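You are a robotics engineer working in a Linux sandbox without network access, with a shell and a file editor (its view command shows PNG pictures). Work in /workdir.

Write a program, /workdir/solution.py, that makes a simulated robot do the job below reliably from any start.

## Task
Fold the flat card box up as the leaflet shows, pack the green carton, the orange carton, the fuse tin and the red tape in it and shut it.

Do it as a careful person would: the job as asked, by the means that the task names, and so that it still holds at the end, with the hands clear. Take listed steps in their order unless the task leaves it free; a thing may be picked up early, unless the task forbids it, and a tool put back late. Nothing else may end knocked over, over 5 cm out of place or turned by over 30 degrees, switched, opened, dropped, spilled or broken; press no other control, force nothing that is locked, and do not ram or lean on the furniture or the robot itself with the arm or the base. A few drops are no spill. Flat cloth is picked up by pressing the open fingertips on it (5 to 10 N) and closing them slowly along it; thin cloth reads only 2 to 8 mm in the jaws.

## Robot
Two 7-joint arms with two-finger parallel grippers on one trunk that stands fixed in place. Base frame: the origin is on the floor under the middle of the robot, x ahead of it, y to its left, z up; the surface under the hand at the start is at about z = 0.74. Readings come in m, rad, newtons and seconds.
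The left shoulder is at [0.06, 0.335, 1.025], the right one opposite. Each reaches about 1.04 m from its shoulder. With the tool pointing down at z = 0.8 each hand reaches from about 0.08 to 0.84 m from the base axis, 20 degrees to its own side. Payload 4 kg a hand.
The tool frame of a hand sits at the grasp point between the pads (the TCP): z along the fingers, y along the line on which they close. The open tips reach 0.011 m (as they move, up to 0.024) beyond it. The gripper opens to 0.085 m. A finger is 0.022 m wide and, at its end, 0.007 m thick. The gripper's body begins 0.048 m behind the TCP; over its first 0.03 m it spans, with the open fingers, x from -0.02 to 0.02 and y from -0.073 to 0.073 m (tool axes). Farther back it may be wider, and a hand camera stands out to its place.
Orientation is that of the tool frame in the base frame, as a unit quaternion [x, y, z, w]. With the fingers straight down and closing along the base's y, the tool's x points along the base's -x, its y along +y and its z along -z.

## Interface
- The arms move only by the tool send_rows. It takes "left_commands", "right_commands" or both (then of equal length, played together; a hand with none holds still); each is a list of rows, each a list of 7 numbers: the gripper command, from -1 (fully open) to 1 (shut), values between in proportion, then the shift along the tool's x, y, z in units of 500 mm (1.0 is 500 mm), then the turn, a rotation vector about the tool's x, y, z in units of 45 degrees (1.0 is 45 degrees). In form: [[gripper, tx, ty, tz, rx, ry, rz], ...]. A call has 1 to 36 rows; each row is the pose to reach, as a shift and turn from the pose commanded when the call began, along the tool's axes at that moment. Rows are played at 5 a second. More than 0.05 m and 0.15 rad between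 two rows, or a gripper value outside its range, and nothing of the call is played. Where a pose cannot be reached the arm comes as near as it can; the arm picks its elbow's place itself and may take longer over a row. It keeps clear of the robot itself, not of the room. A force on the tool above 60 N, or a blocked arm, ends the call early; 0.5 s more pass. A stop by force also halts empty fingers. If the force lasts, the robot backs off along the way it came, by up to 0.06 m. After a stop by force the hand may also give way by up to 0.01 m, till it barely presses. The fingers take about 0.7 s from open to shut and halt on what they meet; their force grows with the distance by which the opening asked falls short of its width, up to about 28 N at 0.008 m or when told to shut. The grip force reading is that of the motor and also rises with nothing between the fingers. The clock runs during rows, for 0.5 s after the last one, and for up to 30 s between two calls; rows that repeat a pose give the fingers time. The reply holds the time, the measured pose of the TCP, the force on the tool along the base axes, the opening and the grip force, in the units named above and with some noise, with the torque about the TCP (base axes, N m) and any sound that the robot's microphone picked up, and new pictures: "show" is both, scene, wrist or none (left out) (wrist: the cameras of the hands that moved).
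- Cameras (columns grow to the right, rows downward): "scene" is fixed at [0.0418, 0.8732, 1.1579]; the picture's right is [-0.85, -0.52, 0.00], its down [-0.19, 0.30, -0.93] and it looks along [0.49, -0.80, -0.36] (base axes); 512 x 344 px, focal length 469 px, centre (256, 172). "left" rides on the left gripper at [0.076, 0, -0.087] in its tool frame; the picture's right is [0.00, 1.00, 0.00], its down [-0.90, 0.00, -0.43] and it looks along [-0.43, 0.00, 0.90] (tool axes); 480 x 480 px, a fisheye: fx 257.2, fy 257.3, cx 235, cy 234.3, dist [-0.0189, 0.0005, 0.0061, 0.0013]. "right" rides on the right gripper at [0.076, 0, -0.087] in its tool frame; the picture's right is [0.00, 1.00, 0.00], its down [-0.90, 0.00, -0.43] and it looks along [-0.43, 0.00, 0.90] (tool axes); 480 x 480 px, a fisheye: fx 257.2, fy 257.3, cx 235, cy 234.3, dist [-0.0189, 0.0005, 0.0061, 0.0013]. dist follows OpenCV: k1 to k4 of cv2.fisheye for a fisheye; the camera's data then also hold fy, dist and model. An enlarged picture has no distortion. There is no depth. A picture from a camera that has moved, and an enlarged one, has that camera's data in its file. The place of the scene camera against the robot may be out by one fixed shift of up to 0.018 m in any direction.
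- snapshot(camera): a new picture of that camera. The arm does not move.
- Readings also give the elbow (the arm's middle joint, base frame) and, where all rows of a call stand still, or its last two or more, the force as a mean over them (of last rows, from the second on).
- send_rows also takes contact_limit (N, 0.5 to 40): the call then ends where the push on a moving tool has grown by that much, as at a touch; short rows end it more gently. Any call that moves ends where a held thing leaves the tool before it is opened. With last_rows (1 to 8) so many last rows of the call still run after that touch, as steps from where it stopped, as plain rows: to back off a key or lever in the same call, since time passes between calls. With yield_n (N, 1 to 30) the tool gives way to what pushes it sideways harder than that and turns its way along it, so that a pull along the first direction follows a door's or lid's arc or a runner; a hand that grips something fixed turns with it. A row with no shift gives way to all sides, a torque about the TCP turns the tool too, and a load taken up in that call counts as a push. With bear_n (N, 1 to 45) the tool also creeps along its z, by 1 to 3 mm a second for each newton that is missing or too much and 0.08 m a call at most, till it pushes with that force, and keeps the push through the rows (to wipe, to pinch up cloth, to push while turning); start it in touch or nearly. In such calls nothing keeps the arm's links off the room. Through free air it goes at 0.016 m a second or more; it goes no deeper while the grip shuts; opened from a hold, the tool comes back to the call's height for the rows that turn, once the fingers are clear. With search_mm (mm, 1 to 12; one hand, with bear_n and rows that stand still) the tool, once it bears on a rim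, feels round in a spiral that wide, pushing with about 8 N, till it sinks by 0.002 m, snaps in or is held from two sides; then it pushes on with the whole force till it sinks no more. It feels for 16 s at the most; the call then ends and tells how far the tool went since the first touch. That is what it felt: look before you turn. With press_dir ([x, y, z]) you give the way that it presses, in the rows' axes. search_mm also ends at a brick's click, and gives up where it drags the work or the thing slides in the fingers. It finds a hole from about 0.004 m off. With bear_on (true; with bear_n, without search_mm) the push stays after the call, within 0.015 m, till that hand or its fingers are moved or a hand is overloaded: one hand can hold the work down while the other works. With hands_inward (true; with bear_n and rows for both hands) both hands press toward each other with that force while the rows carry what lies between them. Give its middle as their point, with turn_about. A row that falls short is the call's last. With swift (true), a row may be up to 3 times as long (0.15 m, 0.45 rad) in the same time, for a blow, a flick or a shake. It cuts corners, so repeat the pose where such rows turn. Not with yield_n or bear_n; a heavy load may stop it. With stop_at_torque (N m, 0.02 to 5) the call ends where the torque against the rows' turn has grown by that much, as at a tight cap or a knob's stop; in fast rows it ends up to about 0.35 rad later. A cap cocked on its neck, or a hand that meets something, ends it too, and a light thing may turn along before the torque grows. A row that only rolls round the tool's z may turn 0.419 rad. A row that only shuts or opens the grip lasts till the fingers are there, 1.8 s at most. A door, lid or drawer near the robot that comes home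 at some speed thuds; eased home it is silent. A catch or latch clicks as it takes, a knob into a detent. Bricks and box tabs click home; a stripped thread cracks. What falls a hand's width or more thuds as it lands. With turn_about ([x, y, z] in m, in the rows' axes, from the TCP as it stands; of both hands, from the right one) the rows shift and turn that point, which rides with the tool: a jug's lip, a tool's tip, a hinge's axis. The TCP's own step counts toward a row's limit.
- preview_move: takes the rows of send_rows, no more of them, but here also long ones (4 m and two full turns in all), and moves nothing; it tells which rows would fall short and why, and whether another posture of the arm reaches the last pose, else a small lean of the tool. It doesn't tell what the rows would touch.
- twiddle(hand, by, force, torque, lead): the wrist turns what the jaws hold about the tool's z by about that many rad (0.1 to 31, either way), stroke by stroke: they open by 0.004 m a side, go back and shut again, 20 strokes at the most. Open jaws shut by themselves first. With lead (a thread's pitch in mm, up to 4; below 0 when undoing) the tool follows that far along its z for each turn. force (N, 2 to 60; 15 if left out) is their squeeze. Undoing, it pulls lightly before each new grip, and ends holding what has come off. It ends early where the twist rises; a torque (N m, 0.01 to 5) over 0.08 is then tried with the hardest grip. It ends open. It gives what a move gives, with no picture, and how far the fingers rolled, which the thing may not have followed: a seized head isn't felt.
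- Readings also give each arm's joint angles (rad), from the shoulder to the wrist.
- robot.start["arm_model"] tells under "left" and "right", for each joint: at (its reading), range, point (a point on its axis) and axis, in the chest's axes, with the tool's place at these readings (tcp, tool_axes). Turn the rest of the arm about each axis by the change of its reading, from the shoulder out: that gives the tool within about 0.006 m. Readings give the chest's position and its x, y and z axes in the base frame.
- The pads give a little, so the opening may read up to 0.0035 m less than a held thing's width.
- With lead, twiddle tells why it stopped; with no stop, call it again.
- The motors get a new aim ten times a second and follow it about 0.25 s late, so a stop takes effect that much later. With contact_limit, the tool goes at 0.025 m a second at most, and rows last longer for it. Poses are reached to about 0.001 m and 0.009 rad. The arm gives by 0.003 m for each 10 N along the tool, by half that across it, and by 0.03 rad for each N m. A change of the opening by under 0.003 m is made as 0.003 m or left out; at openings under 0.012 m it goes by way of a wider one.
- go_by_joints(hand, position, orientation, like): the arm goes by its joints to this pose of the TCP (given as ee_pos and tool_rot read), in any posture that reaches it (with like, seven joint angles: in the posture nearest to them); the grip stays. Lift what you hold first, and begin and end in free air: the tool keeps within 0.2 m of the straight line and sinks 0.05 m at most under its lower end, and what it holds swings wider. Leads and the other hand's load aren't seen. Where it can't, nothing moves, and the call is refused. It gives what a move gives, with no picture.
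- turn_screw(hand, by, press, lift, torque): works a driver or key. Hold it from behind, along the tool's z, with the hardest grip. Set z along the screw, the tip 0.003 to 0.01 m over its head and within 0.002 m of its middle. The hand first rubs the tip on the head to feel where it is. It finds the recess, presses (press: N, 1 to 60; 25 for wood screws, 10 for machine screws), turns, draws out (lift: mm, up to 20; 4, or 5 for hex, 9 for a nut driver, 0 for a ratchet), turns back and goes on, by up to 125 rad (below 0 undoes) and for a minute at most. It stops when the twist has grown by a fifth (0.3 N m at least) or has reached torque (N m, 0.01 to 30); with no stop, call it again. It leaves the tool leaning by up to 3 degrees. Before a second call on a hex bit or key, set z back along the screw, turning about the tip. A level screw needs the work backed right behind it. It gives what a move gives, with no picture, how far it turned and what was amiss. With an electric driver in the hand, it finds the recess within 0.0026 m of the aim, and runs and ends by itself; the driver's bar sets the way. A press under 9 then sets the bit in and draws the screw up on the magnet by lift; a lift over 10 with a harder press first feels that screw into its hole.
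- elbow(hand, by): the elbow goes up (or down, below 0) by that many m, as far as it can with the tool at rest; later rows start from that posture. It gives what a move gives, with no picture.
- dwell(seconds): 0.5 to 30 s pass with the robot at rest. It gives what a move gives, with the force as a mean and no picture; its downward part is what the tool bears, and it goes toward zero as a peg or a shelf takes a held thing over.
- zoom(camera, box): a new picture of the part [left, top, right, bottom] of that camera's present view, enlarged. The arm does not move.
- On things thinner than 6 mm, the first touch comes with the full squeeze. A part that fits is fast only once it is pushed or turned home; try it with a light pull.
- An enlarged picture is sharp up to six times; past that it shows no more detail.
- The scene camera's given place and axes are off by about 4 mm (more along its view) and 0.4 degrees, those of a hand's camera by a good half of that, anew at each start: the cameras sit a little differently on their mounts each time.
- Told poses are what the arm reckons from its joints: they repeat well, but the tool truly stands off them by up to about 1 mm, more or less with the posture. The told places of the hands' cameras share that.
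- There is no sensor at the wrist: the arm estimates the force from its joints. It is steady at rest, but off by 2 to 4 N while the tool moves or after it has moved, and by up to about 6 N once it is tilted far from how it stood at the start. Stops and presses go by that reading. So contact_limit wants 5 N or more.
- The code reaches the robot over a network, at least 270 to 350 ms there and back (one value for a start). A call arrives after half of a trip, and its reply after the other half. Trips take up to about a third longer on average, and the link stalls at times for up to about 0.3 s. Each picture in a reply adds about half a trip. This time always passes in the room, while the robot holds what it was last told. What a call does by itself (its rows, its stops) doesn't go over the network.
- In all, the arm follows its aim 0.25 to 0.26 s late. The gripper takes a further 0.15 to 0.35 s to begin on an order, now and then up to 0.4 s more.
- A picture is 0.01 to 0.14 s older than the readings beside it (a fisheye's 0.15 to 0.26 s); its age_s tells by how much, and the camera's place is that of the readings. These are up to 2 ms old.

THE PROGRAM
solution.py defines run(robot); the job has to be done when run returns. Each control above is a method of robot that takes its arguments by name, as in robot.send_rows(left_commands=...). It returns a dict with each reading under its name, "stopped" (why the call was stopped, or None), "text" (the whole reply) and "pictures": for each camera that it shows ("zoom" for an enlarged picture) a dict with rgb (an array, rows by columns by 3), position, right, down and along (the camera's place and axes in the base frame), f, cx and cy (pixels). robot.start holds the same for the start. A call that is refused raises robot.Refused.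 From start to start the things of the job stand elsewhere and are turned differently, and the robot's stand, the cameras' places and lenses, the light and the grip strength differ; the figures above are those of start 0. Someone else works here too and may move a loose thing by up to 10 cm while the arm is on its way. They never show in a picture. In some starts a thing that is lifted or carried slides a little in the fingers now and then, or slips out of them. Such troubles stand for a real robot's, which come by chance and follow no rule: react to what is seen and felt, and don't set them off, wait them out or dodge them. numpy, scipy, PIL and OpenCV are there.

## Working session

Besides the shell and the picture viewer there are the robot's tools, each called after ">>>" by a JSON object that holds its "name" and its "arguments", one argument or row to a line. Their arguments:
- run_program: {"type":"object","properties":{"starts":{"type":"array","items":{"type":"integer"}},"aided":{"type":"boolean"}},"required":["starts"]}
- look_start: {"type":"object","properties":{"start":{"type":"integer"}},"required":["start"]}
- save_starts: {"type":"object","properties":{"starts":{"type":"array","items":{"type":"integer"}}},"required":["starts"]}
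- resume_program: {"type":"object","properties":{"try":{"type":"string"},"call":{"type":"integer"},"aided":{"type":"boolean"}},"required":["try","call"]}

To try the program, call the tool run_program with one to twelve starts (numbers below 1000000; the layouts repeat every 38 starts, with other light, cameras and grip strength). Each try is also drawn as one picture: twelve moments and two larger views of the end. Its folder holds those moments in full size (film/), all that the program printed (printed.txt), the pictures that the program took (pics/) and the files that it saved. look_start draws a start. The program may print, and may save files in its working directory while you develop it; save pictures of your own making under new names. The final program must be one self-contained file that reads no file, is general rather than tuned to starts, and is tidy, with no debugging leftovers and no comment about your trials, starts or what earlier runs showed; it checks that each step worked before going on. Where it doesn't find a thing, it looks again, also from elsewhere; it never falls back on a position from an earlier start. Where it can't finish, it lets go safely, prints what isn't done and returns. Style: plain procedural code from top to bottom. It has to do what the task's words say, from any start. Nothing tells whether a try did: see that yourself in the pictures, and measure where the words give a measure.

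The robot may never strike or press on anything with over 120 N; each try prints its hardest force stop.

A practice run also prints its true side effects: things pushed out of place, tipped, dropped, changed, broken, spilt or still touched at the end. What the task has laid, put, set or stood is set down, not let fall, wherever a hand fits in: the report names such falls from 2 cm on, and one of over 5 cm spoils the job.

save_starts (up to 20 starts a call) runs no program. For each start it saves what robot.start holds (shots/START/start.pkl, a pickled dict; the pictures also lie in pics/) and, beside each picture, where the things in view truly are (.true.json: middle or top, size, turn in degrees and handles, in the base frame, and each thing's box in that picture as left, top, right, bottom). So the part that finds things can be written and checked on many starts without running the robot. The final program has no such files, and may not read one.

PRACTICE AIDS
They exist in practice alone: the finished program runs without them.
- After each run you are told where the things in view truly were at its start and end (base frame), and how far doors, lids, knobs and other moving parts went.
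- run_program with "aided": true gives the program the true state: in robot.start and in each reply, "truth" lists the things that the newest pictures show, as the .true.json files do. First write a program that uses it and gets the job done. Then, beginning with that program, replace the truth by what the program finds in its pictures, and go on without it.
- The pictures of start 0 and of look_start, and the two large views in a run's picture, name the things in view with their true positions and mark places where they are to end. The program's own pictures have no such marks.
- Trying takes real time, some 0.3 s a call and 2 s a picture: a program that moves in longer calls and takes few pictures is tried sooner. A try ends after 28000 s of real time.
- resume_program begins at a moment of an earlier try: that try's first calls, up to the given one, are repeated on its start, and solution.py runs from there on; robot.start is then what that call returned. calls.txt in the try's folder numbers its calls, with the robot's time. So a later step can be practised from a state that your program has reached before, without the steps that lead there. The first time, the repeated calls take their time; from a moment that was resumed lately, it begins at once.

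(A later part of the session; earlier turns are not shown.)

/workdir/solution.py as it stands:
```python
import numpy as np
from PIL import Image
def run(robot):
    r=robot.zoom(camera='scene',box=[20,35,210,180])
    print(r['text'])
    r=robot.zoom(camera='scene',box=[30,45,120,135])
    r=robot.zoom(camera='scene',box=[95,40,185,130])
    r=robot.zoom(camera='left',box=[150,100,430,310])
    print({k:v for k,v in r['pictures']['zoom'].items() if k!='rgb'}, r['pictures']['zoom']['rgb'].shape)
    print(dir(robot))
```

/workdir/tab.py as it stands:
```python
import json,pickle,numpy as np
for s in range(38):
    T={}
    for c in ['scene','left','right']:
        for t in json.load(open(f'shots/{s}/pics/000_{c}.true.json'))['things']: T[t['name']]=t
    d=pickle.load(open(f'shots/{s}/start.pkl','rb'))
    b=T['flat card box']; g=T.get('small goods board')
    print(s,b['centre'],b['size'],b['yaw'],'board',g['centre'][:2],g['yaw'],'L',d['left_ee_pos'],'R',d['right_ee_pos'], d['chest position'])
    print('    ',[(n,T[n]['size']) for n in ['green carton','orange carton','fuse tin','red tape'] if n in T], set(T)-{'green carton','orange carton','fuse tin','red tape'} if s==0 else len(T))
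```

```bash
cd /workdir; ls -R runs/003_start0; cat runs/003_start0/printed.txt runs/003_start0/calls.txt; sed -i "s/g=T.get('small goods board')/g=T.get('small goods board',dict(centre=[0,0],yaw=0))/" tab.py; python3 tab.py | cut -c1-200 | grep -v green;  python3 tab.py | grep green | cut -c1-170| sort | uniq -c
```

```text
runs/003_start0:
calls.txt
film
film.png
pics
printed.txt
solution.py

runs/003_start0/film:
00_0s.png
01_0s.png
02_0s.png
03_0s.png
04_0s.png
05_0s.png
06_2s.png
07_2s.png
08_2s.png
09_2s.png
10_2s.png
11_2s.png

runs/003_start0/pics:
000_left.json
000_left.png
000_right.json
000_right.png
000_scene.json
000_scene.png
001_zoom.json
001_zoom.png
002_zoom.json
002_zoom.png
003_zoom.json
003_zoom.png
004_zoom.json
004_zoom.png
2.37 times; it has an f, cx and cy of its own
{'position': array([0.3663, 0.1249, 1.1577]), 'right': array([-0.0027,  1.    , -0.0018]), 'down': array([0.9027, 0.0032, 0.4304]), 'along': array([ 4.304e-01, -4.000e-04, -9.027e-01]), 'f': 322.2, 'cx': 123.3, 'cy': 299.8, 'age_s': 0.202} (480, 480, 3)
['Refused', '__class__', '__delattr__', '__dict__', '__dir__', '__doc__', '__eq__', '__firstlineno__', '__format__', '__ge__', '__getattr__', '__getattribute__', '__getstate__', '__gt__', '__hash__', '__init__', '__init_subclass__', '__le__', '__lt__', '__module__', '__ne__', '__new__', '__reduce__', '__reduce_ex__', '__repr__', '__setattr__', '__sizeof__', '__static_attributes__', '__str__', '__subclasshook__', '__weakref__', '_answer', '_n', 'start']
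1 0.3 s zoom
2 0.8 s zoom
3 1.3 s zoom
4 1.9 s zoom
0 [0.536, 0.192, 0.741] [0.193, 0.163, 0.003] -12.0 board [0.473, -0.218] 146.0 L [0.4418, 0.1256, 1.0699] R [0.4679, -0.2771, 1.0201] [0.0001, 0.0001, 1.025]
1 [0.507, -0.042, 0.741] [0.193, 0.163, 0.003] -90.0 board [0.431, -0.303] -84.0 L [0.3765, 0.0011, 1.0421] R [0.4334, -0.4461, 1.0443] [0.0001, 0.0001, 1.0246]
2 [0.487, 0.085, 0.741] [0.193, 0.163, 0.003] 47.0 board [0, 0] 0 L [0.4575, 0.0497, 0.9756] R [0.4933, -0.3005, 1.0417] [-0.0, 0.0001, 1.0248]
3 [0.519, 0.143, 0.741] [0.193, 0.163, 0.003] -116.0 board [0, 0] 0 L [0.5183, 0.1633, 1.024] R [0.5079, -0.3449, 1.0787] [-0.0001, 0.0, 1.0247]
4 [0.39, 0.139, 0.741] [0.193, 0.163, 0.003] -46.0 board [0, 0] 0 L [0.3758, 0.0187, 0.9917] R [0.4138, -0.4657, 1.0838] [0.0002, -0.0001, 1.0247]
5 [0.622, 0.171, 0.741] [0.193, 0.163, 0.003] -20.0 board [0.573, -0.239] -126.0 L [0.5303, 0.1199, 1.0226] R [0.4729, -0.2697, 1.0013] [0.0001, 0.0, 1.0247]
6 [0.624, 0.157, 0.741] [0.193, 0.163, 0.003] -1.0 board [0.575, -0.155] -79.0 L [0.449, 0.0988, 1.0571] R [0.5398, -0.3195, 0.992] [0.0001, 0.0001, 1.0248]
7 [0.497, 0.106, 0.741] [0.193, 0.163, 0.003] -22.0 board [0.419, -0.221] 53.0 L [0.4516, 0.0862, 1.0356] R [0.4663, -0.2789, 1.0721] [0.0, 0.0001, 1.0247]
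8 [0.524, 0.063, 0.741] [0.193, 0.163, 0.003] -93.0 board [0.363, -0.262] -178.0 L [0.3733, 0.0468, 1.0388] R [0.4884, -0.3745, 1.0227] [-0.0001, -0.0, 1.0249]
9 [0.423, 0.152, 0.741] [0.193, 0.163, 0.003] -100.0 board [0.389, -0.249] 38.0 L [0.3756, 0.0187, 1.0208] R [0.4716, -0.3993, 1.0477] [-0.0001, -0.0001, 1.0248]
10 [0.431, 0.107, 0.741] [0.193, 0.163, 0.003] 38.0 board [0.367, -0.321] -162.0 L [0.5433, 0.0089, 1.0835] R [0.4298, -0.4168, 1.07] [0.0, -0.0, 1.025]
11 [0.407, 0.136, 0.741] [0.193, 0.163, 0.003] 14.0 board [0.374, -0.22] -46.0 L [0.4369, 0.1415, 1.0466] R [0.4806, -0.2531, 1.0312] [0.0001, -0.0001, 1.0249]
12 [0.401, 0.157, 0.741] [0.193, 0.163, 0.003] -83.0 board [0.376, -0.226] 115.0 L [0.4491, 0.0982, 1.079] R [0.4588, -0.3983, 1.0324] [0.0001, 0.0001, 1.0249]
13 [0.443, 0.097, 0.741] [0.193, 0.163, 0.003] -125.0 board [0.363, -0.17] -101.0 L [0.4528, 0.0808, 1.0548] R [0.4671, -0.2779, 1.0288] [-0.0, 0.0, 1.0247]
14 [0.478, 0.076, 0.741] [0.193, 0.163, 0.003] -63.0 board [0.458, -0.269] -162.0 L [0.3758, 0.0286, 1.019] R [0.5126, -0.3611, 0.9925] [-0.0001, -0.0001, 1.0246]
15 [0.519, 0.113, 0.741] [0.193, 0.163, 0.003] -101.0 board [0.433, -0.288] -42.0 L [0.5349, 0.0939, 1.0203] R [0.502, -0.3753, 0.995] [0.0, -0.0002, 1.0247]
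16 [0.438, 0.123, 0.741] [0.193, 0.163, 0.003] 20.0 board [0.396, -0.216] -86.0 L [0.4411, 0.1302, 1.0397] R [0.5213, -0.2687, 0.9943] [-0.0, 0.0003, 1.0248]
17 [0.372, 0.089, 0.741] [0.193, 0.163, 0.003] 11.0 board [0.381, -0.295] 177.0 L [0.3754, 0.0186, 1.0057] R [0.3157, -0.3348, 1.0402] [0.0003, 0.0001, 1.0248]
18 [0.454, 0.13, 0.741] [0.193, 0.163, 0.003] 1.0 board [0.396, -0.186] 173.0 L [0.5343, 0.1002, 1.007] R [0.4761, -0.2627, 1.0063] [-0.0001, -0.0, 1.0249]
19 [0.499, 0.085, 0.741] [0.193, 0.163, 0.003] -6.0 board [0.504, -0.337] 86.0 L [0.3747, 0.0353, 1.0297] R [0.4904, -0.3903, 1.0634] [0.0001, -0.0001, 1.0249]
20 [0.432, 0.115, 0.741] [0.193, 0.163, 0.003] 5.0 board [0.365, -0.217] -46.0 L [0.4489, 0.1016, 1.0616] R [0.475, -0.2634, 1.0073] [0.0001, -0.0, 1.0248]
21 [0.546, -0.002, 0.741] [0.193, 0.163, 0.003] -66.0 board [0.464, -0.359] 43.0 L [0.3756, -0.0229, 1.0394] R [0.5174, -0.4778, 1.0389] [0.0001, -0.0, 1.0249]
22 [0.371, 0.208, 0.741] [0.193, 0.163, 0.003] -79.0 board [0.394, -0.162] -88.0 L [0.508, 0.1926, 0.9917] R [0.4975, -0.2189, 0.9758] [-0.0001, -0.0001, 1.0247]
23 [0.469, 0.041, 0.741] [0.193, 0.163, 0.003] -113.0 board [0.472, -0.252] 91.0 L [0.3758, 0.0242, 0.9953] R [0.5209, -0.3491, 0.9966] [0.0003, -0.0, 1.0248]
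24 [0.563, 0.127, 0.741] [0.193, 0.163, 0.003] 5.0 board [0.469, -0.256] -48.0 L [0.4546, 0.0684, 1.0377] R [0.5312, -0.3337, 0.9743] [0.0, -0.0, 1.025]
25 [0.42, 0.044, 0.741] [0.193, 0.163, 0.003] -116.0 board [0, 0] 0 L [0.4586, 0.0338, 0.9841] R [0.4787, -0.3766, 1.027] [-0.0, 0.0001, 1.0248]
26 [0.521, 0.164, 0.741] [0.193, 0.163, 0.003] -59.0 board [0.434, -0.243] 110.0 L [0.5253, 0.1388, 1.0334] R [0.5094, -0.3659, 0.9816] [-0.0002, 0.0, 1.0247]
27 [0.484, 0.178, 0.741] [0.193, 0.163, 0.003] -2.0 board [0, 0] 0 L [0.5108, 0.185, 0.9912] R [0.5272, -0.3987, 0.9868] [0.0, -0.0001, 1.025]
28 [0.429, 0.075, 0.741] [0.193, 0.163, 0.003] -63.0 board [0.387, -0.248] 95.0 L [0.5385, 0.0727, 1.073] R [0.4802, -0.4033, 1.08] [-0.0001, -0.0001, 1.0247]
29 [0.615, 0.135, 0.741] [0.193, 0.163, 0.003] 1.0 board [0.555, -0.252] 94.0 L [0.4335, 0.1535, 1.0657] R [0.5329, -0.3304, 0.9992] [-0.0, 0.0, 1.0249]
30 [0.463, 0.032, 0.741] [0.193, 0.163, 0.003] -93.0 board [0, 0] 0 L [0.456, 0.0595, 0.9928] R [0.4942, -0.3866, 1.0148] [-0.0002, -0.0, 1.0247]
31 [0.423, 0.063, 0.741] [0.193, 0.163, 0.003] -98.0 board [0.37, -0.221] 171.0 L [0.4527, 0.0811, 1.0697] R [0.5721, -0.3766, 0.9863] [-0.0001, 0.0002, 1.0247]
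32 [0.429, 0.097, 0.741] [0.193, 0.163, 0.003] -59.0 board [0.451, -0.218] -89.0 L [0.532, 0.1132, 1.0283] R [0.4904, -0.391, 1.0413] [-0.0001, -0.0001, 1.0248]
33 [0.509, 0.113, 0.741] [0.193, 0.163, 0.003] -74.0 board [0.445, -0.224] -155.0 L [0.4533, 0.078, 1.0704] R [0.4817, -0.2515, 1.0322] [-0.0003, -0.0, 1.0248]
34 [0.47, 0.062, 0.741] [0.193, 0.163, 0.003] -34.0 board [0.4, -0.313] -167.0 L [0.3761, -0.0089, 1.0112] R [0.5447, -0.4389, 1.0271] [-0.0, 0.0001, 1.0248]
35 [0.613, 0.089, 0.741] [0.193, 0.163, 0.003] 45.0 board [0, 0] 0 L [0.5359, 0.0901, 0.9836] R [0.4875, -0.3945, 1.0573] [-0.0, -0.0, 1.0248]
36 [0.436, 0.038, 0.741] [0.193, 0.163, 0.003] -102.0 board [0.412, -0.274] 73.0 L [0.5397, 0.0585, 1.0818] R [0.4283, -0.4577, 0.9967] [0.0001, -0.0001, 1.0247]
37 [0.478, 0.135, 0.741] [0.193, 0.163, 0.003] -9.0 board [0.406, -0.296] 4.0 L [0.4457, 0.1119, 1.0764] R [0.514, -0.3598, 1.0162] [-0.0001, 0.0002, 1.0246]
     37      [('green carton', [0.066, 0.038, 0.028]), ('orange carton', [0.06, 0.04, 0.024]), ('fuse tin', [0.045, 0.045, 0.02]), ('red tape', [0.052, 0.052, 0.019])] 16
      1      [('green carton', [0.066, 0.038, 0.028]), ('orange carton', [0.06, 0.04, 0.024]), ('fuse tin', [0.045, 0.045, 0.02]), ('red tape', [0.052, 0.052, 0.019])] {'flat car
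```

View /workdir/runs/003_start0/pics/001_zoom.png

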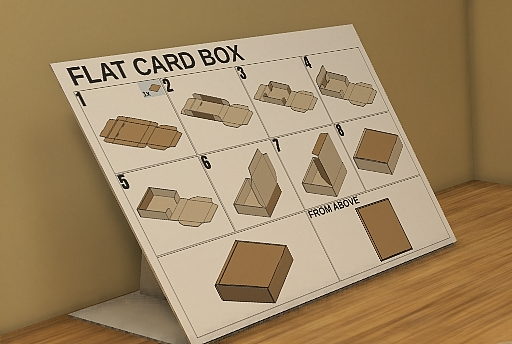

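View /workdir/runs/003_start0/pics/002_zoom.png

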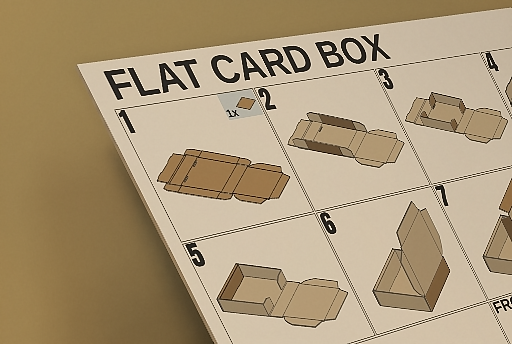

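View /workdir/runs/003_start0/pics/004_zoom.png

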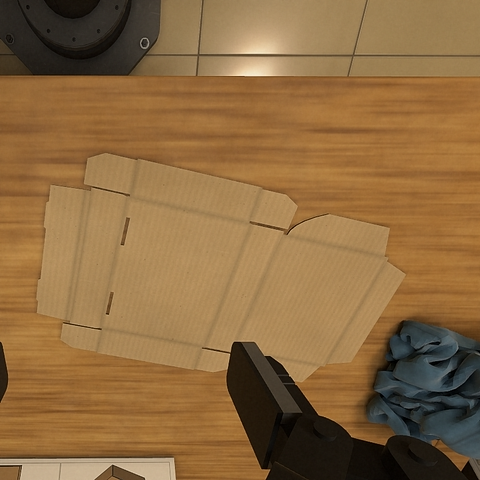

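View /workdir/runs/003_start0/film.png

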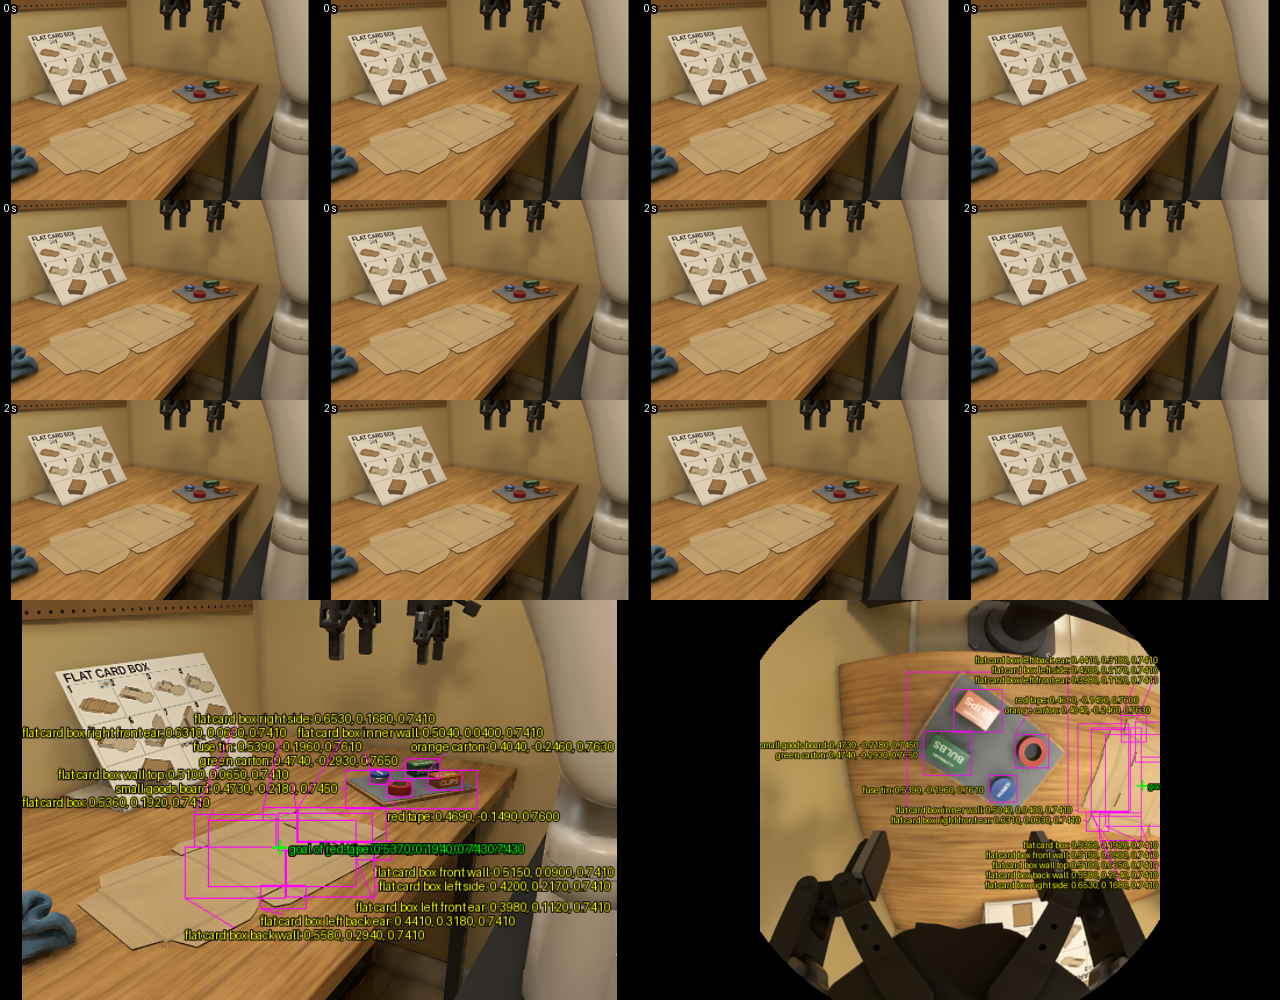

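```bash
cd /workdir; cat > lib0.py <<'E'
import numpy as np, cv2, pickle
from scipy.spatial.transform import Rotation as Rot, Slerp
from PIL import Image
class S: pass
G=S()
def init(robot):
    G.robot=robot; G.r=robot.start; G.grip={'left':-1.,'right':-1.}
def pose(h): return np.array(G.r[h+'_ee_pos']), Rot.from_quat(G.r[h+'_tool_rot']).as_matrix()
def frame(z,x):
    z=np.array(z,float); z/=np.linalg.norm(z); x=np.array(x,float); x-=z*(x@z); x/=np.linalg.norm(x)
    return np.column_stack([x,np.cross(z,x),z])
def move(h,p,R=None,g=None,step=0.04,**kw):
    p0,R0=pose(h); R=R0 if R is None else R
    if g is not None: G.grip[h]=g
    rv=Rot.from_matrix(R0.T@R).as_rotvec(); d=R0.T@(np.array(p)-p0)
    n=int(max(1,np.ceil(np.linalg.norm(d)/step),np.ceil(np.linalg.norm(rv)/0.13)))
    rows=[[G.grip[h],*(d*k/n/0.5),*(rv*k/n/(np.pi/4))] for k in range(1,n+1)]
    rows=[[float(v) for v in r] for r in rows]
    G.r=G.robot.send_rows(**{h+'_commands':rows+[rows[-1]]},**kw)
    return G.r
def project(c,P):
    P=np.asarray(P,float)-c['position']
    x,y,z=P@c['right'],P@c['down'],P@c['along']
    if c.get('model')=='fisheye':
        r=np.hypot(x,y)+1e-12; t=np.arctan2(r,z); k=c['dist']
        td=t*(1+k[0]*t**2+k[1]*t**4+k[2]*t**6+k[3]*t**8)
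        return np.stack([c['cx']+c['f']*td*x/r,c['cy']+c['fy']*td*y/r],-1)
    return np.stack([c['cx']+c['f']*x/z,c['cy']+c.get('fy',c['f'])*y/z],-1)
E
cat > prog.py <<'E'
def run(robot):
    init(robot)
    print(robot.start.get('truth'))
    # camera straight down above the blank
    a=np.arctan2(0.43,0.90)
    R=frame([-np.sin(a),0,-np.cos(a)],[-1,0,0])
    cam=np.array([0.076,0,-0.087])
    r=move('left',np.array([0.54,0.25,1.12])-R@cam,R,show='both')
    print(r['text'])
    pics=[r['pictures']['left']]
    for box in ([100,120,380,400],[90,130,250,290],[90,200,250,360],[200,130,360,290],[200,200,360,360],[280,130,440,290],[280,200,440,360]):
        pics.append(robot.zoom(camera='left',box=box)['pictures']['zoom'])
    pickle.dump(pics,open('top.pkl','wb'))
    R=frame([0.45,0,-0.9],[-1,0,0])
    r=move('left',[0.68,0.1,1.0],R,show='both')
    for box in ([100,60,380,340],[110,150,240,280],[240,150,370,280],[110,220,240,350],[240,220,370,350]):
        robot.zoom(camera='left',box=box)
E
cat lib0.py prog.py > solution.py
```

```text
(no output)
```

>>> {"name": "run_program", "arguments": {
  "starts": [0],
  "aided": true
}}

```text
start 0: the program ran to its end; ended at 13 s after 14 calls; force stops 0; side effects: none; picture: runs/004_start0/film.png
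truly, at the start (base frame, m): flat card box middle [0.536, 0.192, 0.741], turned -12.0 degrees; green carton middle [0.474, -0.293, 0.765], turned -124.0 degrees; flat card box inside top [0.537, 0.194, 0.743], turned -12.0 degrees; orange carton middle [0.404, -0.246, 0.763], turned -124.0 degrees; fuse tin middle [0.539, -0.196, 0.761], turned 146.0 degrees; red tape middle [0.469, -0.149, 0.76], turned 146.0 degrees; small goods board middle [0.473, -0.218, 0.745], turned 146.0 degrees; flat card box left front ear middle [0.398, 0.112, 0.741], turned to -0.0 degrees (shut 90.0, open 0.0); flat card box front wall middle [0.515, 0.09, 0.741], turned to -0.0 degrees (shut 90.0, open 0.0); flat card box wall top middle [0.51, 0.065, 0.741], turned to -0.0 degrees (shut 90.0, open 0.0); flat card box left side middle [0.42, 0.217, 0.741], turned to 0.0 degrees (shut 90.0, open 0.0); flat card box inner wall middle [0.504, 0.04, 0.741], turned to 0.0 degrees (shut 90.0, open 0.0); flat card box left back ear middle [0.441, 0.318, 0.741], turned to 0.0 degrees (shut 90.0, open 0.0); flat card box right front ear middle [0.631, 0.063, 0.741], turned to -0.0 degrees (shut 90.0, open 0.0); flat card box back wall middle [0.558, 0.294, 0.741], turned to -0.0 degrees (shut 90.0, open 0.0); flat card box right side middle [0.653, 0.168, 0.741], turned to 0.0 degrees (shut 90.0, open 0.0)
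truly, at the end (base frame, m): flat card box middle [0.536, 0.192, 0.741], turned -12.0 degrees; green carton middle [0.474, -0.293, 0.765], turned -124.0 degrees; flat card box inside top [0.537, 0.194, 0.743], turned -12.0 degrees; orange carton middle [0.404, -0.246, 0.763], turned -124.0 degrees; fuse tin middle [0.539, -0.196, 0.761], turned 146.0 degrees; red tape middle [0.469, -0.149, 0.76], turned 146.0 degrees; flat card box right front ear middle [0.631, 0.063, 0.741], turned to -0.0 degrees (shut 90.0, open 0.0); flat card box right side middle [0.653, 0.168, 0.741], turned to 0.0 degrees (shut 90.0, open 0.0); small goods board middle [0.473, -0.218, 0.745], turned 146.0 degrees; flat card box front wall middle [0.515, 0.09, 0.741], turned to -0.0 degrees (shut 90.0, open 0.0); flat card box right back ear middle [0.674, 0.269, 0.741], turned to 0.0 degrees (shut 90.0, open 0.0); flat card box wall top middle [0.51, 0.065, 0.741], turned to -0.0 degrees (shut 90.0, open 0.0); flat card box inner wall middle [0.504, 0.04, 0.741], turned to 0.0 degrees (shut 90.0, open 0.0); flat card box back wall middle [0.558, 0.294, 0.741], turned to -0.0 degrees (shut 90.0, open 0.0); box leaflet middle [0.991, 0.014, 0.873], turned -89.0 degrees; flat card box right lid wing middle [0.685, 0.372, 0.741], turned to 0.0 degrees (shut 90.0, open 0.0)
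truly, parts that move: flat card box left front ear turns from 90 (shut) to 0 (open) degrees: -0 at the start, -0 to -0 on the way, -0 at the end; flat card box front wall turns from 90 (shut) to 0 (open) degrees: -0 at the start, -0 to -0 on the way, -0 at the end; flat card box wall top turns from 90 (shut) to 0 (open) degrees: -0 at the start, -0 to -0 on the way, -0 at the end; flat card box left side turns from 90 (shut) to 0 (open) degrees: 0 at the start, 0 to 0 on the way, 0 at the end; flat card box inner wall turns from 90 (shut) to 0 (open) degrees: 0 at the start, 0 to 0 on the way, 0 at the end; flat card box left back ear turns from 90 (shut) to 0 (open) degrees: 0 at the start, 0 to 0 on the way, 0 at the end; flat card box right front ear turns from 90 (shut) to 0 (open) degrees: -0 at the start, -0 to -0 on the way, -0 at the end; flat card box back wall turns from 90 (shut) to 0 (open) degrees: -0 at the start, -0 to -0 on the way, -0 at the end
.088, 0.741]], 'moves': 'turns', 'axis': [-0.98, 0.2, 0.0], 'pivot': [0.403, 0.14, 0.741], 'now': -0.0, 'shut_open': [90.0, 0.0]}, {'name': 'flat card box front wall', 'centre': [0.515, 0.09, 0.741], 'moves': 'turns', 'axis': [-0.98, 0.2, 0.0], 'pivot': [0.52, 0.112, 0.741], 'now': -0.0, 'shut_open': [90.0, 0.0]}, {'name': 'flat card box wall top', 'centre': [0.51, 0.065, 0.741], 'moves': 'turns', 'axis': [-0.98, 0.2, 0.0], 'pivot': [0.51, 0.068, 0.741], 'now': -0.0, 'shut_open': [90.0, 0.0]}, {'name': 'flat card box left side', 'centre': [0.42, 0.217, 0.741], 'moves': 'turns', 'axis': [0.2, 0.98, 0.0], 'pivot': [0.442, 0.212, 0.741], 'now': 0.0, 'shut_open': [90.0, 0.0]}, {'name': 'flat card box inner wall', 'centre': [0.504, 0.04, 0.741], 'handles': [[0.502, 0.026, 0.741]], 'moves': 'turns', 'axis': [-0.98, 0.2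, 0.0], 'pivot': [0.509, 0.062, 0.741], 'now': 0.0, 'shut_open': [90.0, 0.0]}, {'name': 'flat card box left back ear', 'centre': [0.441, 0.318, 0.741], 'handles': [[0.454, 0.335, 0.741]], 'moves': 'turns', 'axis': [0.98, -0.2, 0.0], 'pivot': [0.435, 0.293, 0.741], 'now': 0.0, 'shut_open': [90.0, 0.0]}, {'name': 'flat card box right front ear', 'centre': [0.631, 0.063, 0.741], 'handles': [[0.622, 0.043, 0.741]], 'moves': 'turns', 'axis': [-0.98, 0.2, 0.0], 'pivot': [0.638, 0.091, 0.741], 'now': -0.0, 'shut_open': [90.0, 0.0]}, {'name': 'flat card box back wall', 'centre': [0.558, 0.294, 0.741], 'moves': 'turns', 'axis': [0.98, -0.2, 0.0], 'pivot': [0.553, 0.272, 0.741], 'now': -0.0, 'shut_open': [90.0, 0.0]}, {'name': 'flat card box right side', 'centre': [0.653, 0.168, 0.741], 'moves': 'turns', 'axis': [-0.2, -0.98, 0.0], 'pivot': [0.631, 0.173, 0.741], 'now': 0.0, 'shut_open': [90.0, 0.0]}]
clock: 2.6
left_ee_pos: [0.5716, 0.2495, 1.0095]
left_tool_rot: [0.0, 0.976, -0.001, -0.219]
left_ft_force: [0.0, 1.7, -0.5]
left_torque: [-0.31, 0.01, 0.03]
left_width: 0.0851
left_finger_force: 0.0
left_joint angles: [0.01, 0.949, -0.415, 0.611, 0.215, 2.047, 2.866]
left_elbow: [0.4011, 0.3319, 1.2721]
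right_ee_pos: [0.4679, -0.2771, 1.0202]
right_tool_rot: [0.0, 1.0, 0.0, 0.0]
right_ft_force: [0.0, -0.3, 0.7]
right_torque: [-0.05, -0.05, -0.07]
right_width: 0.0851
right_finger_force: 0.0
right_joint angles: [-0.4, 0.358, -0.728, 1.606, 0.246, 1.272, 2.772]
right_elbow: [0.1891, -0.3921, 1.42]
left joints allow a turn about the tool's z of: [0.175, -6.109]
chest position: [0.0001, 0.0001, 1.025]
chest axes: [[1.0, 0.0, 0.0], [0.0, 1.0, 0.0], [0.0, 0.0, 1.0]]
```

```bash
cd /workdir; ls runs/004_start0 runs/004_start0/pics; cat > mont.py <<'E'
import sys,glob
from PIL import Image,ImageDraw
out=sys.argv[1]; cols=int(sys.argv[2]); fs=sys.argv[3:]
ims=[Image.open(f).convert('RGB') for f in fs]
w=max(i.width for i in ims);h=max(i.height for i in ims)
M=Image.new('RGB',(w*cols,h*((len(ims)+cols-1)//cols)))
for k,(i,f) in enumerate(zip(ims,fs)):
    ImageDraw.Draw(i).text((2,2),f.split('/')[-1],fill=(255,255,0))
    M.paste(i,((k%cols)*w,(k//cols)*h))
M.save(out)
E
python3 mont.py /tmp/a.png 3 runs/004_start0/pics/009_left.png runs/004_start0/pics/01[0-4]_zoom.png
```

```text
runs/004_start0:
calls.txt
film
film.png
pics
printed.txt
solution.py
top.pkl

runs/004_start0/pics:
000_left.json
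000_left.png
000_right.json
000_right.png
000_scene.json
000_scene.png
001_left.json
001_left.png
001_scene.json
001_scene.png
002_zoom.json
002_zoom.png
003_zoom.json
003_zoom.png
004_zoom.json
004_zoom.png
005_zoom.json
005_zoom.png
006_zoom.json
006_zoom.png
007_zoom.json
007_zoom.png
008_zoom.json
008_zoom.png
009_left.json
009_left.png
009_scene.json
009_scene.png
010_zoom.json
010_zoom.png
011_zoom.json
011_zoom.png
012_zoom.json
012_zoom.png
013_zoom.json
013_zoom.png
014_zoom.json
014_zoom.png
```

View /tmp/a.png

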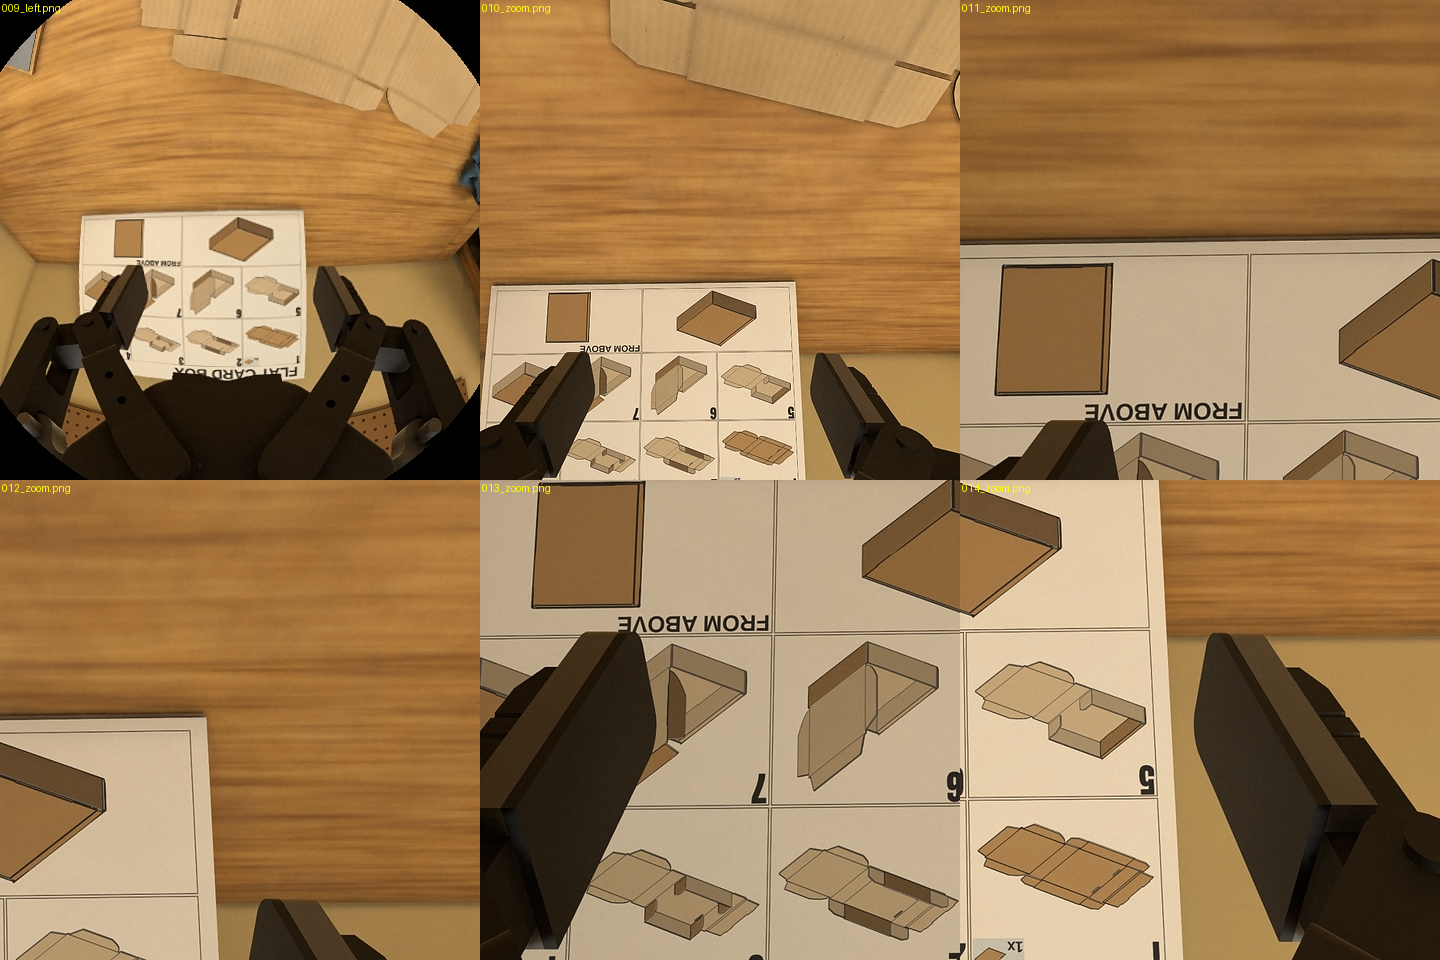

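```bash
cd /workdir; cat > prog.py <<'E'
def run(robot):
    init(robot)
    R=frame([0.85,0,-0.5],[-1,0,0])
    r=move('left',[0.66,0.02,1.07],frame([0.5,0,-0.85],[-1,0,0]))
    r=move('left',[0.78,0.02,1.07],R,show='both')
    c=r['pictures']['left']
    for t in r['truth']: 
        if 'leaf' in t['name'] or 'lid' in t['name']: print(t)
    for z in (0.935,0.87):
        for y in (0.15,0.06,-0.03,-0.12):
            u,v=project(c,[0.991+(z-0.873)*0.5,y,z])
            robot.zoom(camera='left',box=[int(u-48),int(v-48),int(u+48),int(v+48)])
E
cat lib0.py prog.py > solution.py
cat > /tmp/rect.py <<'E'
import sys; sys.path.insert(0,'/workdir')
from lib0 import *
pics=pickle.load(open('/workdir/runs/004_start0/top.pkl','rb'))
yaw=np.arctan2(-0.041-0.0,0.189+0.0)
yaw=np.radians(-11.7)
ex=np.array([np.cos(yaw),np.sin(yaw),0]);ey=np.array([-np.sin(yaw),np.cos(yaw),0])
o=np.array([0.5365,0.192,0.743])
s=3000
xs=np.arange(-0.16,0.16,1/s); ys=np.arange(-0.20,0.36,1/s)
X,Y=np.meshgrid(xs,ys,indexing='ij')
P=o+X[...,None]*ex+Y[...,None]*ey
out=np.zeros(X.shape+(3,),np.uint8)
for c in pics:
    uv=project(c,P).astype(np.float32)
    im=cv2.remap(c['rgb'],uv[...,0],uv[...,1],cv2.INTER_CUBIC)
    ok=(uv>2).all(-1)&(uv<477).all(-1)
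    out[ok]=im[ok]
out=np.ascontiguousarray(out)
for x in np.arange(-0.15,0.151,0.05):
    i=int((x+0.16)*s); cv2.line(out,(0,i),(15,i),(0,0,255)); cv2.putText(out,'%.2f'%x,(16,i+4),0,0.4,(0,0,255))
for y in np.arange(-0.2,0.351,0.05):
    i=int((y+0.2)*s); cv2.line(out,(i,0),(i,15),(0,0,255)); cv2.putText(out,'%.2f'%y,(i-10,28),0,0.4,(0,0,255))
Image.fromarray(out).save('/tmp/b.png')
E
python3 /tmp/rect.py
```

```text
(no output)
```

>>> {"name": "run_program", "arguments": {
  "starts": [0],
  "aided": true
}}

```text
start 0: the program ran to its end; ended at 9 s after 10 calls; force stops 0; side effects: none; picture: runs/005_start0/film.png
truly, at the start (base frame, m): flat card box middle [0.536, 0.192, 0.741], turned -12.0 degrees; green carton middle [0.474, -0.293, 0.765], turned -124.0 degrees; flat card box inside top [0.537, 0.194, 0.743], turned -12.0 degrees; orange carton middle [0.404, -0.246, 0.763], turned -124.0 degrees; fuse tin middle [0.539, -0.196, 0.761], turned 146.0 degrees; red tape middle [0.469, -0.149, 0.76], turned 146.0 degrees; small goods board middle [0.473, -0.218, 0.745], turned 146.0 degrees; flat card box left front ear middle [0.398, 0.112, 0.741], turned to -0.0 degrees (shut 90.0, open 0.0); flat card box front wall middle [0.515, 0.09, 0.741], turned to -0.0 degrees (shut 90.0, open 0.0); flat card box wall top middle [0.51, 0.065, 0.741], turned to -0.0 degrees (shut 90.0, open 0.0); flat card box left side middle [0.42, 0.217, 0.741], turned to 0.0 degrees (shut 90.0, open 0.0); flat card box inner wall middle [0.504, 0.04, 0.741], turned to 0.0 degrees (shut 90.0, open 0.0); flat card box left back ear middle [0.441, 0.318, 0.741], turned to 0.0 degrees (shut 90.0, open 0.0); flat card box right front ear middle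 [0.631, 0.063, 0.741], turned to -0.0 degrees (shut 90.0, open 0.0); flat card box back wall middle [0.558, 0.294, 0.741], turned to -0.0 degrees (shut 90.0, open 0.0); flat card box right side middle [0.653, 0.168, 0.741], turned to 0.0 degrees (shut 90.0, open 0.0)
truly, at the end (base frame, m): flat card box middle [0.536, 0.192, 0.741], turned -12.0 degrees; green carton middle [0.474, -0.293, 0.765], turned -124.0 degrees; flat card box inside top [0.537, 0.194, 0.743], turned -12.0 degrees; orange carton middle [0.404, -0.246, 0.763], turned -124.0 degrees; fuse tin middle [0.539, -0.196, 0.761], turned 146.0 degrees; red tape middle [0.469, -0.149, 0.76], turned 146.0 degrees; small goods board middle [0.473, -0.218, 0.745], turned 146.0 degrees; box leaflet middle [0.991, 0.014, 0.873], turned -89.0 degrees; flat card box right front ear middle [0.631, 0.063, 0.741], turned to -0.0 degrees (shut 90.0, open 0.0); flat card box right side middle [0.653, 0.168, 0.741], turned to 0.0 degrees (shut 90.0, open 0.0); flat card box inner wall middle [0.504, 0.04, 0.741], turned to 0.0 degrees (shut 90.0, open 0.0); flat card box right back ear middle [0.674, 0.269, 0.741], turned to 0.0 degrees (shut 90.0, open 0.0); flat card box wall top middle [0.51, 0.065, 0.741], turned to -0.0 degrees (shut 90.0, open 0.0); flat card box front wall middle [0.515, 0.09, 0.741], turned to -0.0 degrees (shut 90.0, open 0.0)
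truly, parts that move: flat card box left front ear turns from 90 (shut) to 0 (open) degrees: -0 at the start, -0 to -0 on the way, -0 at the end; flat card box front wall turns from 90 (shut) to 0 (open) degrees: -0 at the start, -0 to -0 on the way, -0 at the end; flat card box wall top turns from 90 (shut) to 0 (open) degrees: -0 at the start, -0 to -0 on the way, -0 at the end; flat card box left side turns from 90 (shut) to 0 (open) degrees: 0 at the start, 0 to 0 on the way, 0 at the end; flat card box inner wall turns from 90 (shut) to 0 (open) degrees: 0 at the start, 0 to 0 on the way, 0 at the end; flat card box left back ear turns from 90 (shut) to 0 (open) degrees: 0 at the start, 0 to 0 on the way, 0 at the end; flat card box right front ear turns from 90 (shut) to 0 (open) degrees: -0 at the start, -0 to -0 on the way, -0 at the end; flat card box back wall turns from 90 (shut) to 0 (open) degrees: -0 at the start, -0 to -0 on the way, -0 at the end
{'name': 'box leaflet', 'centre': [0.991, 0.014, 0.873], 'size': [0.42, 0.193, 0.265], 'yaw': -89.0, 'tilt': 0, 'foot_top_z': [0.74, 1.005]}
```

View /tmp/b.png

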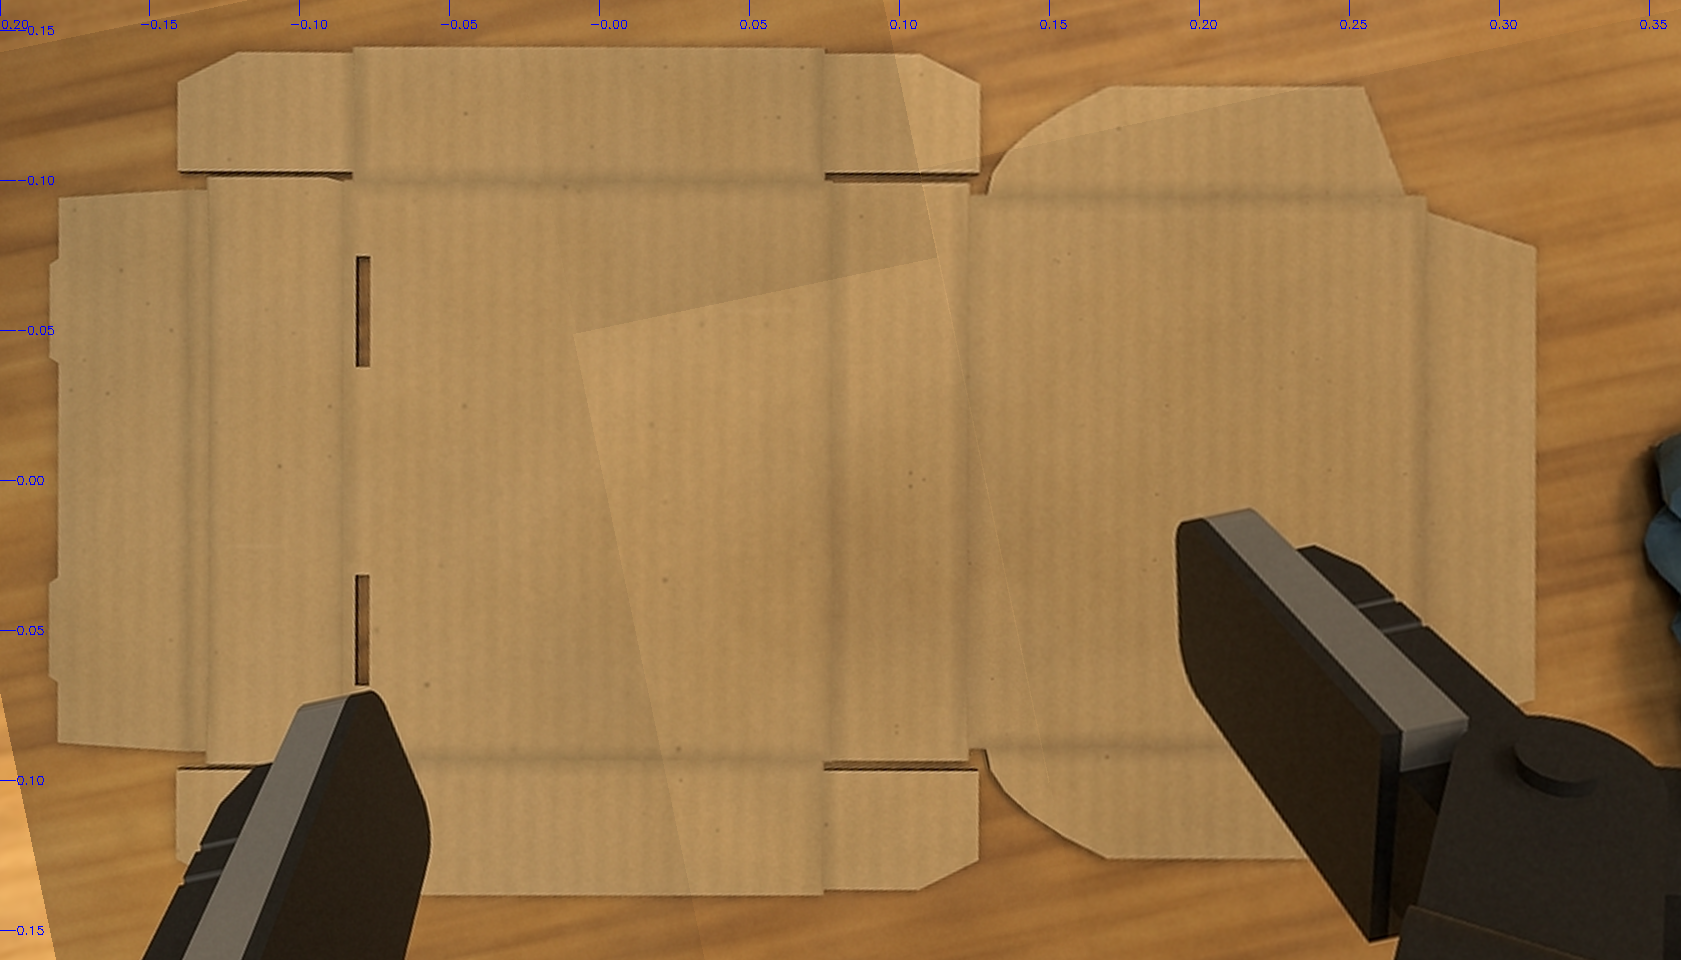

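```bash
cd /workdir; python3 - <<'E'
from PIL import Image
import glob
fs=sorted(glob.glob('runs/005_start0/pics/*zoom.png'))
M=Image.new('RGB',(1920,960))
for k,f in enumerate(fs): M.paste(Image.open(f).rotate(180),((k%4)*480,(k//4)*480))
M.save('/tmp/a.png')
E
```

```text
(no output)
```

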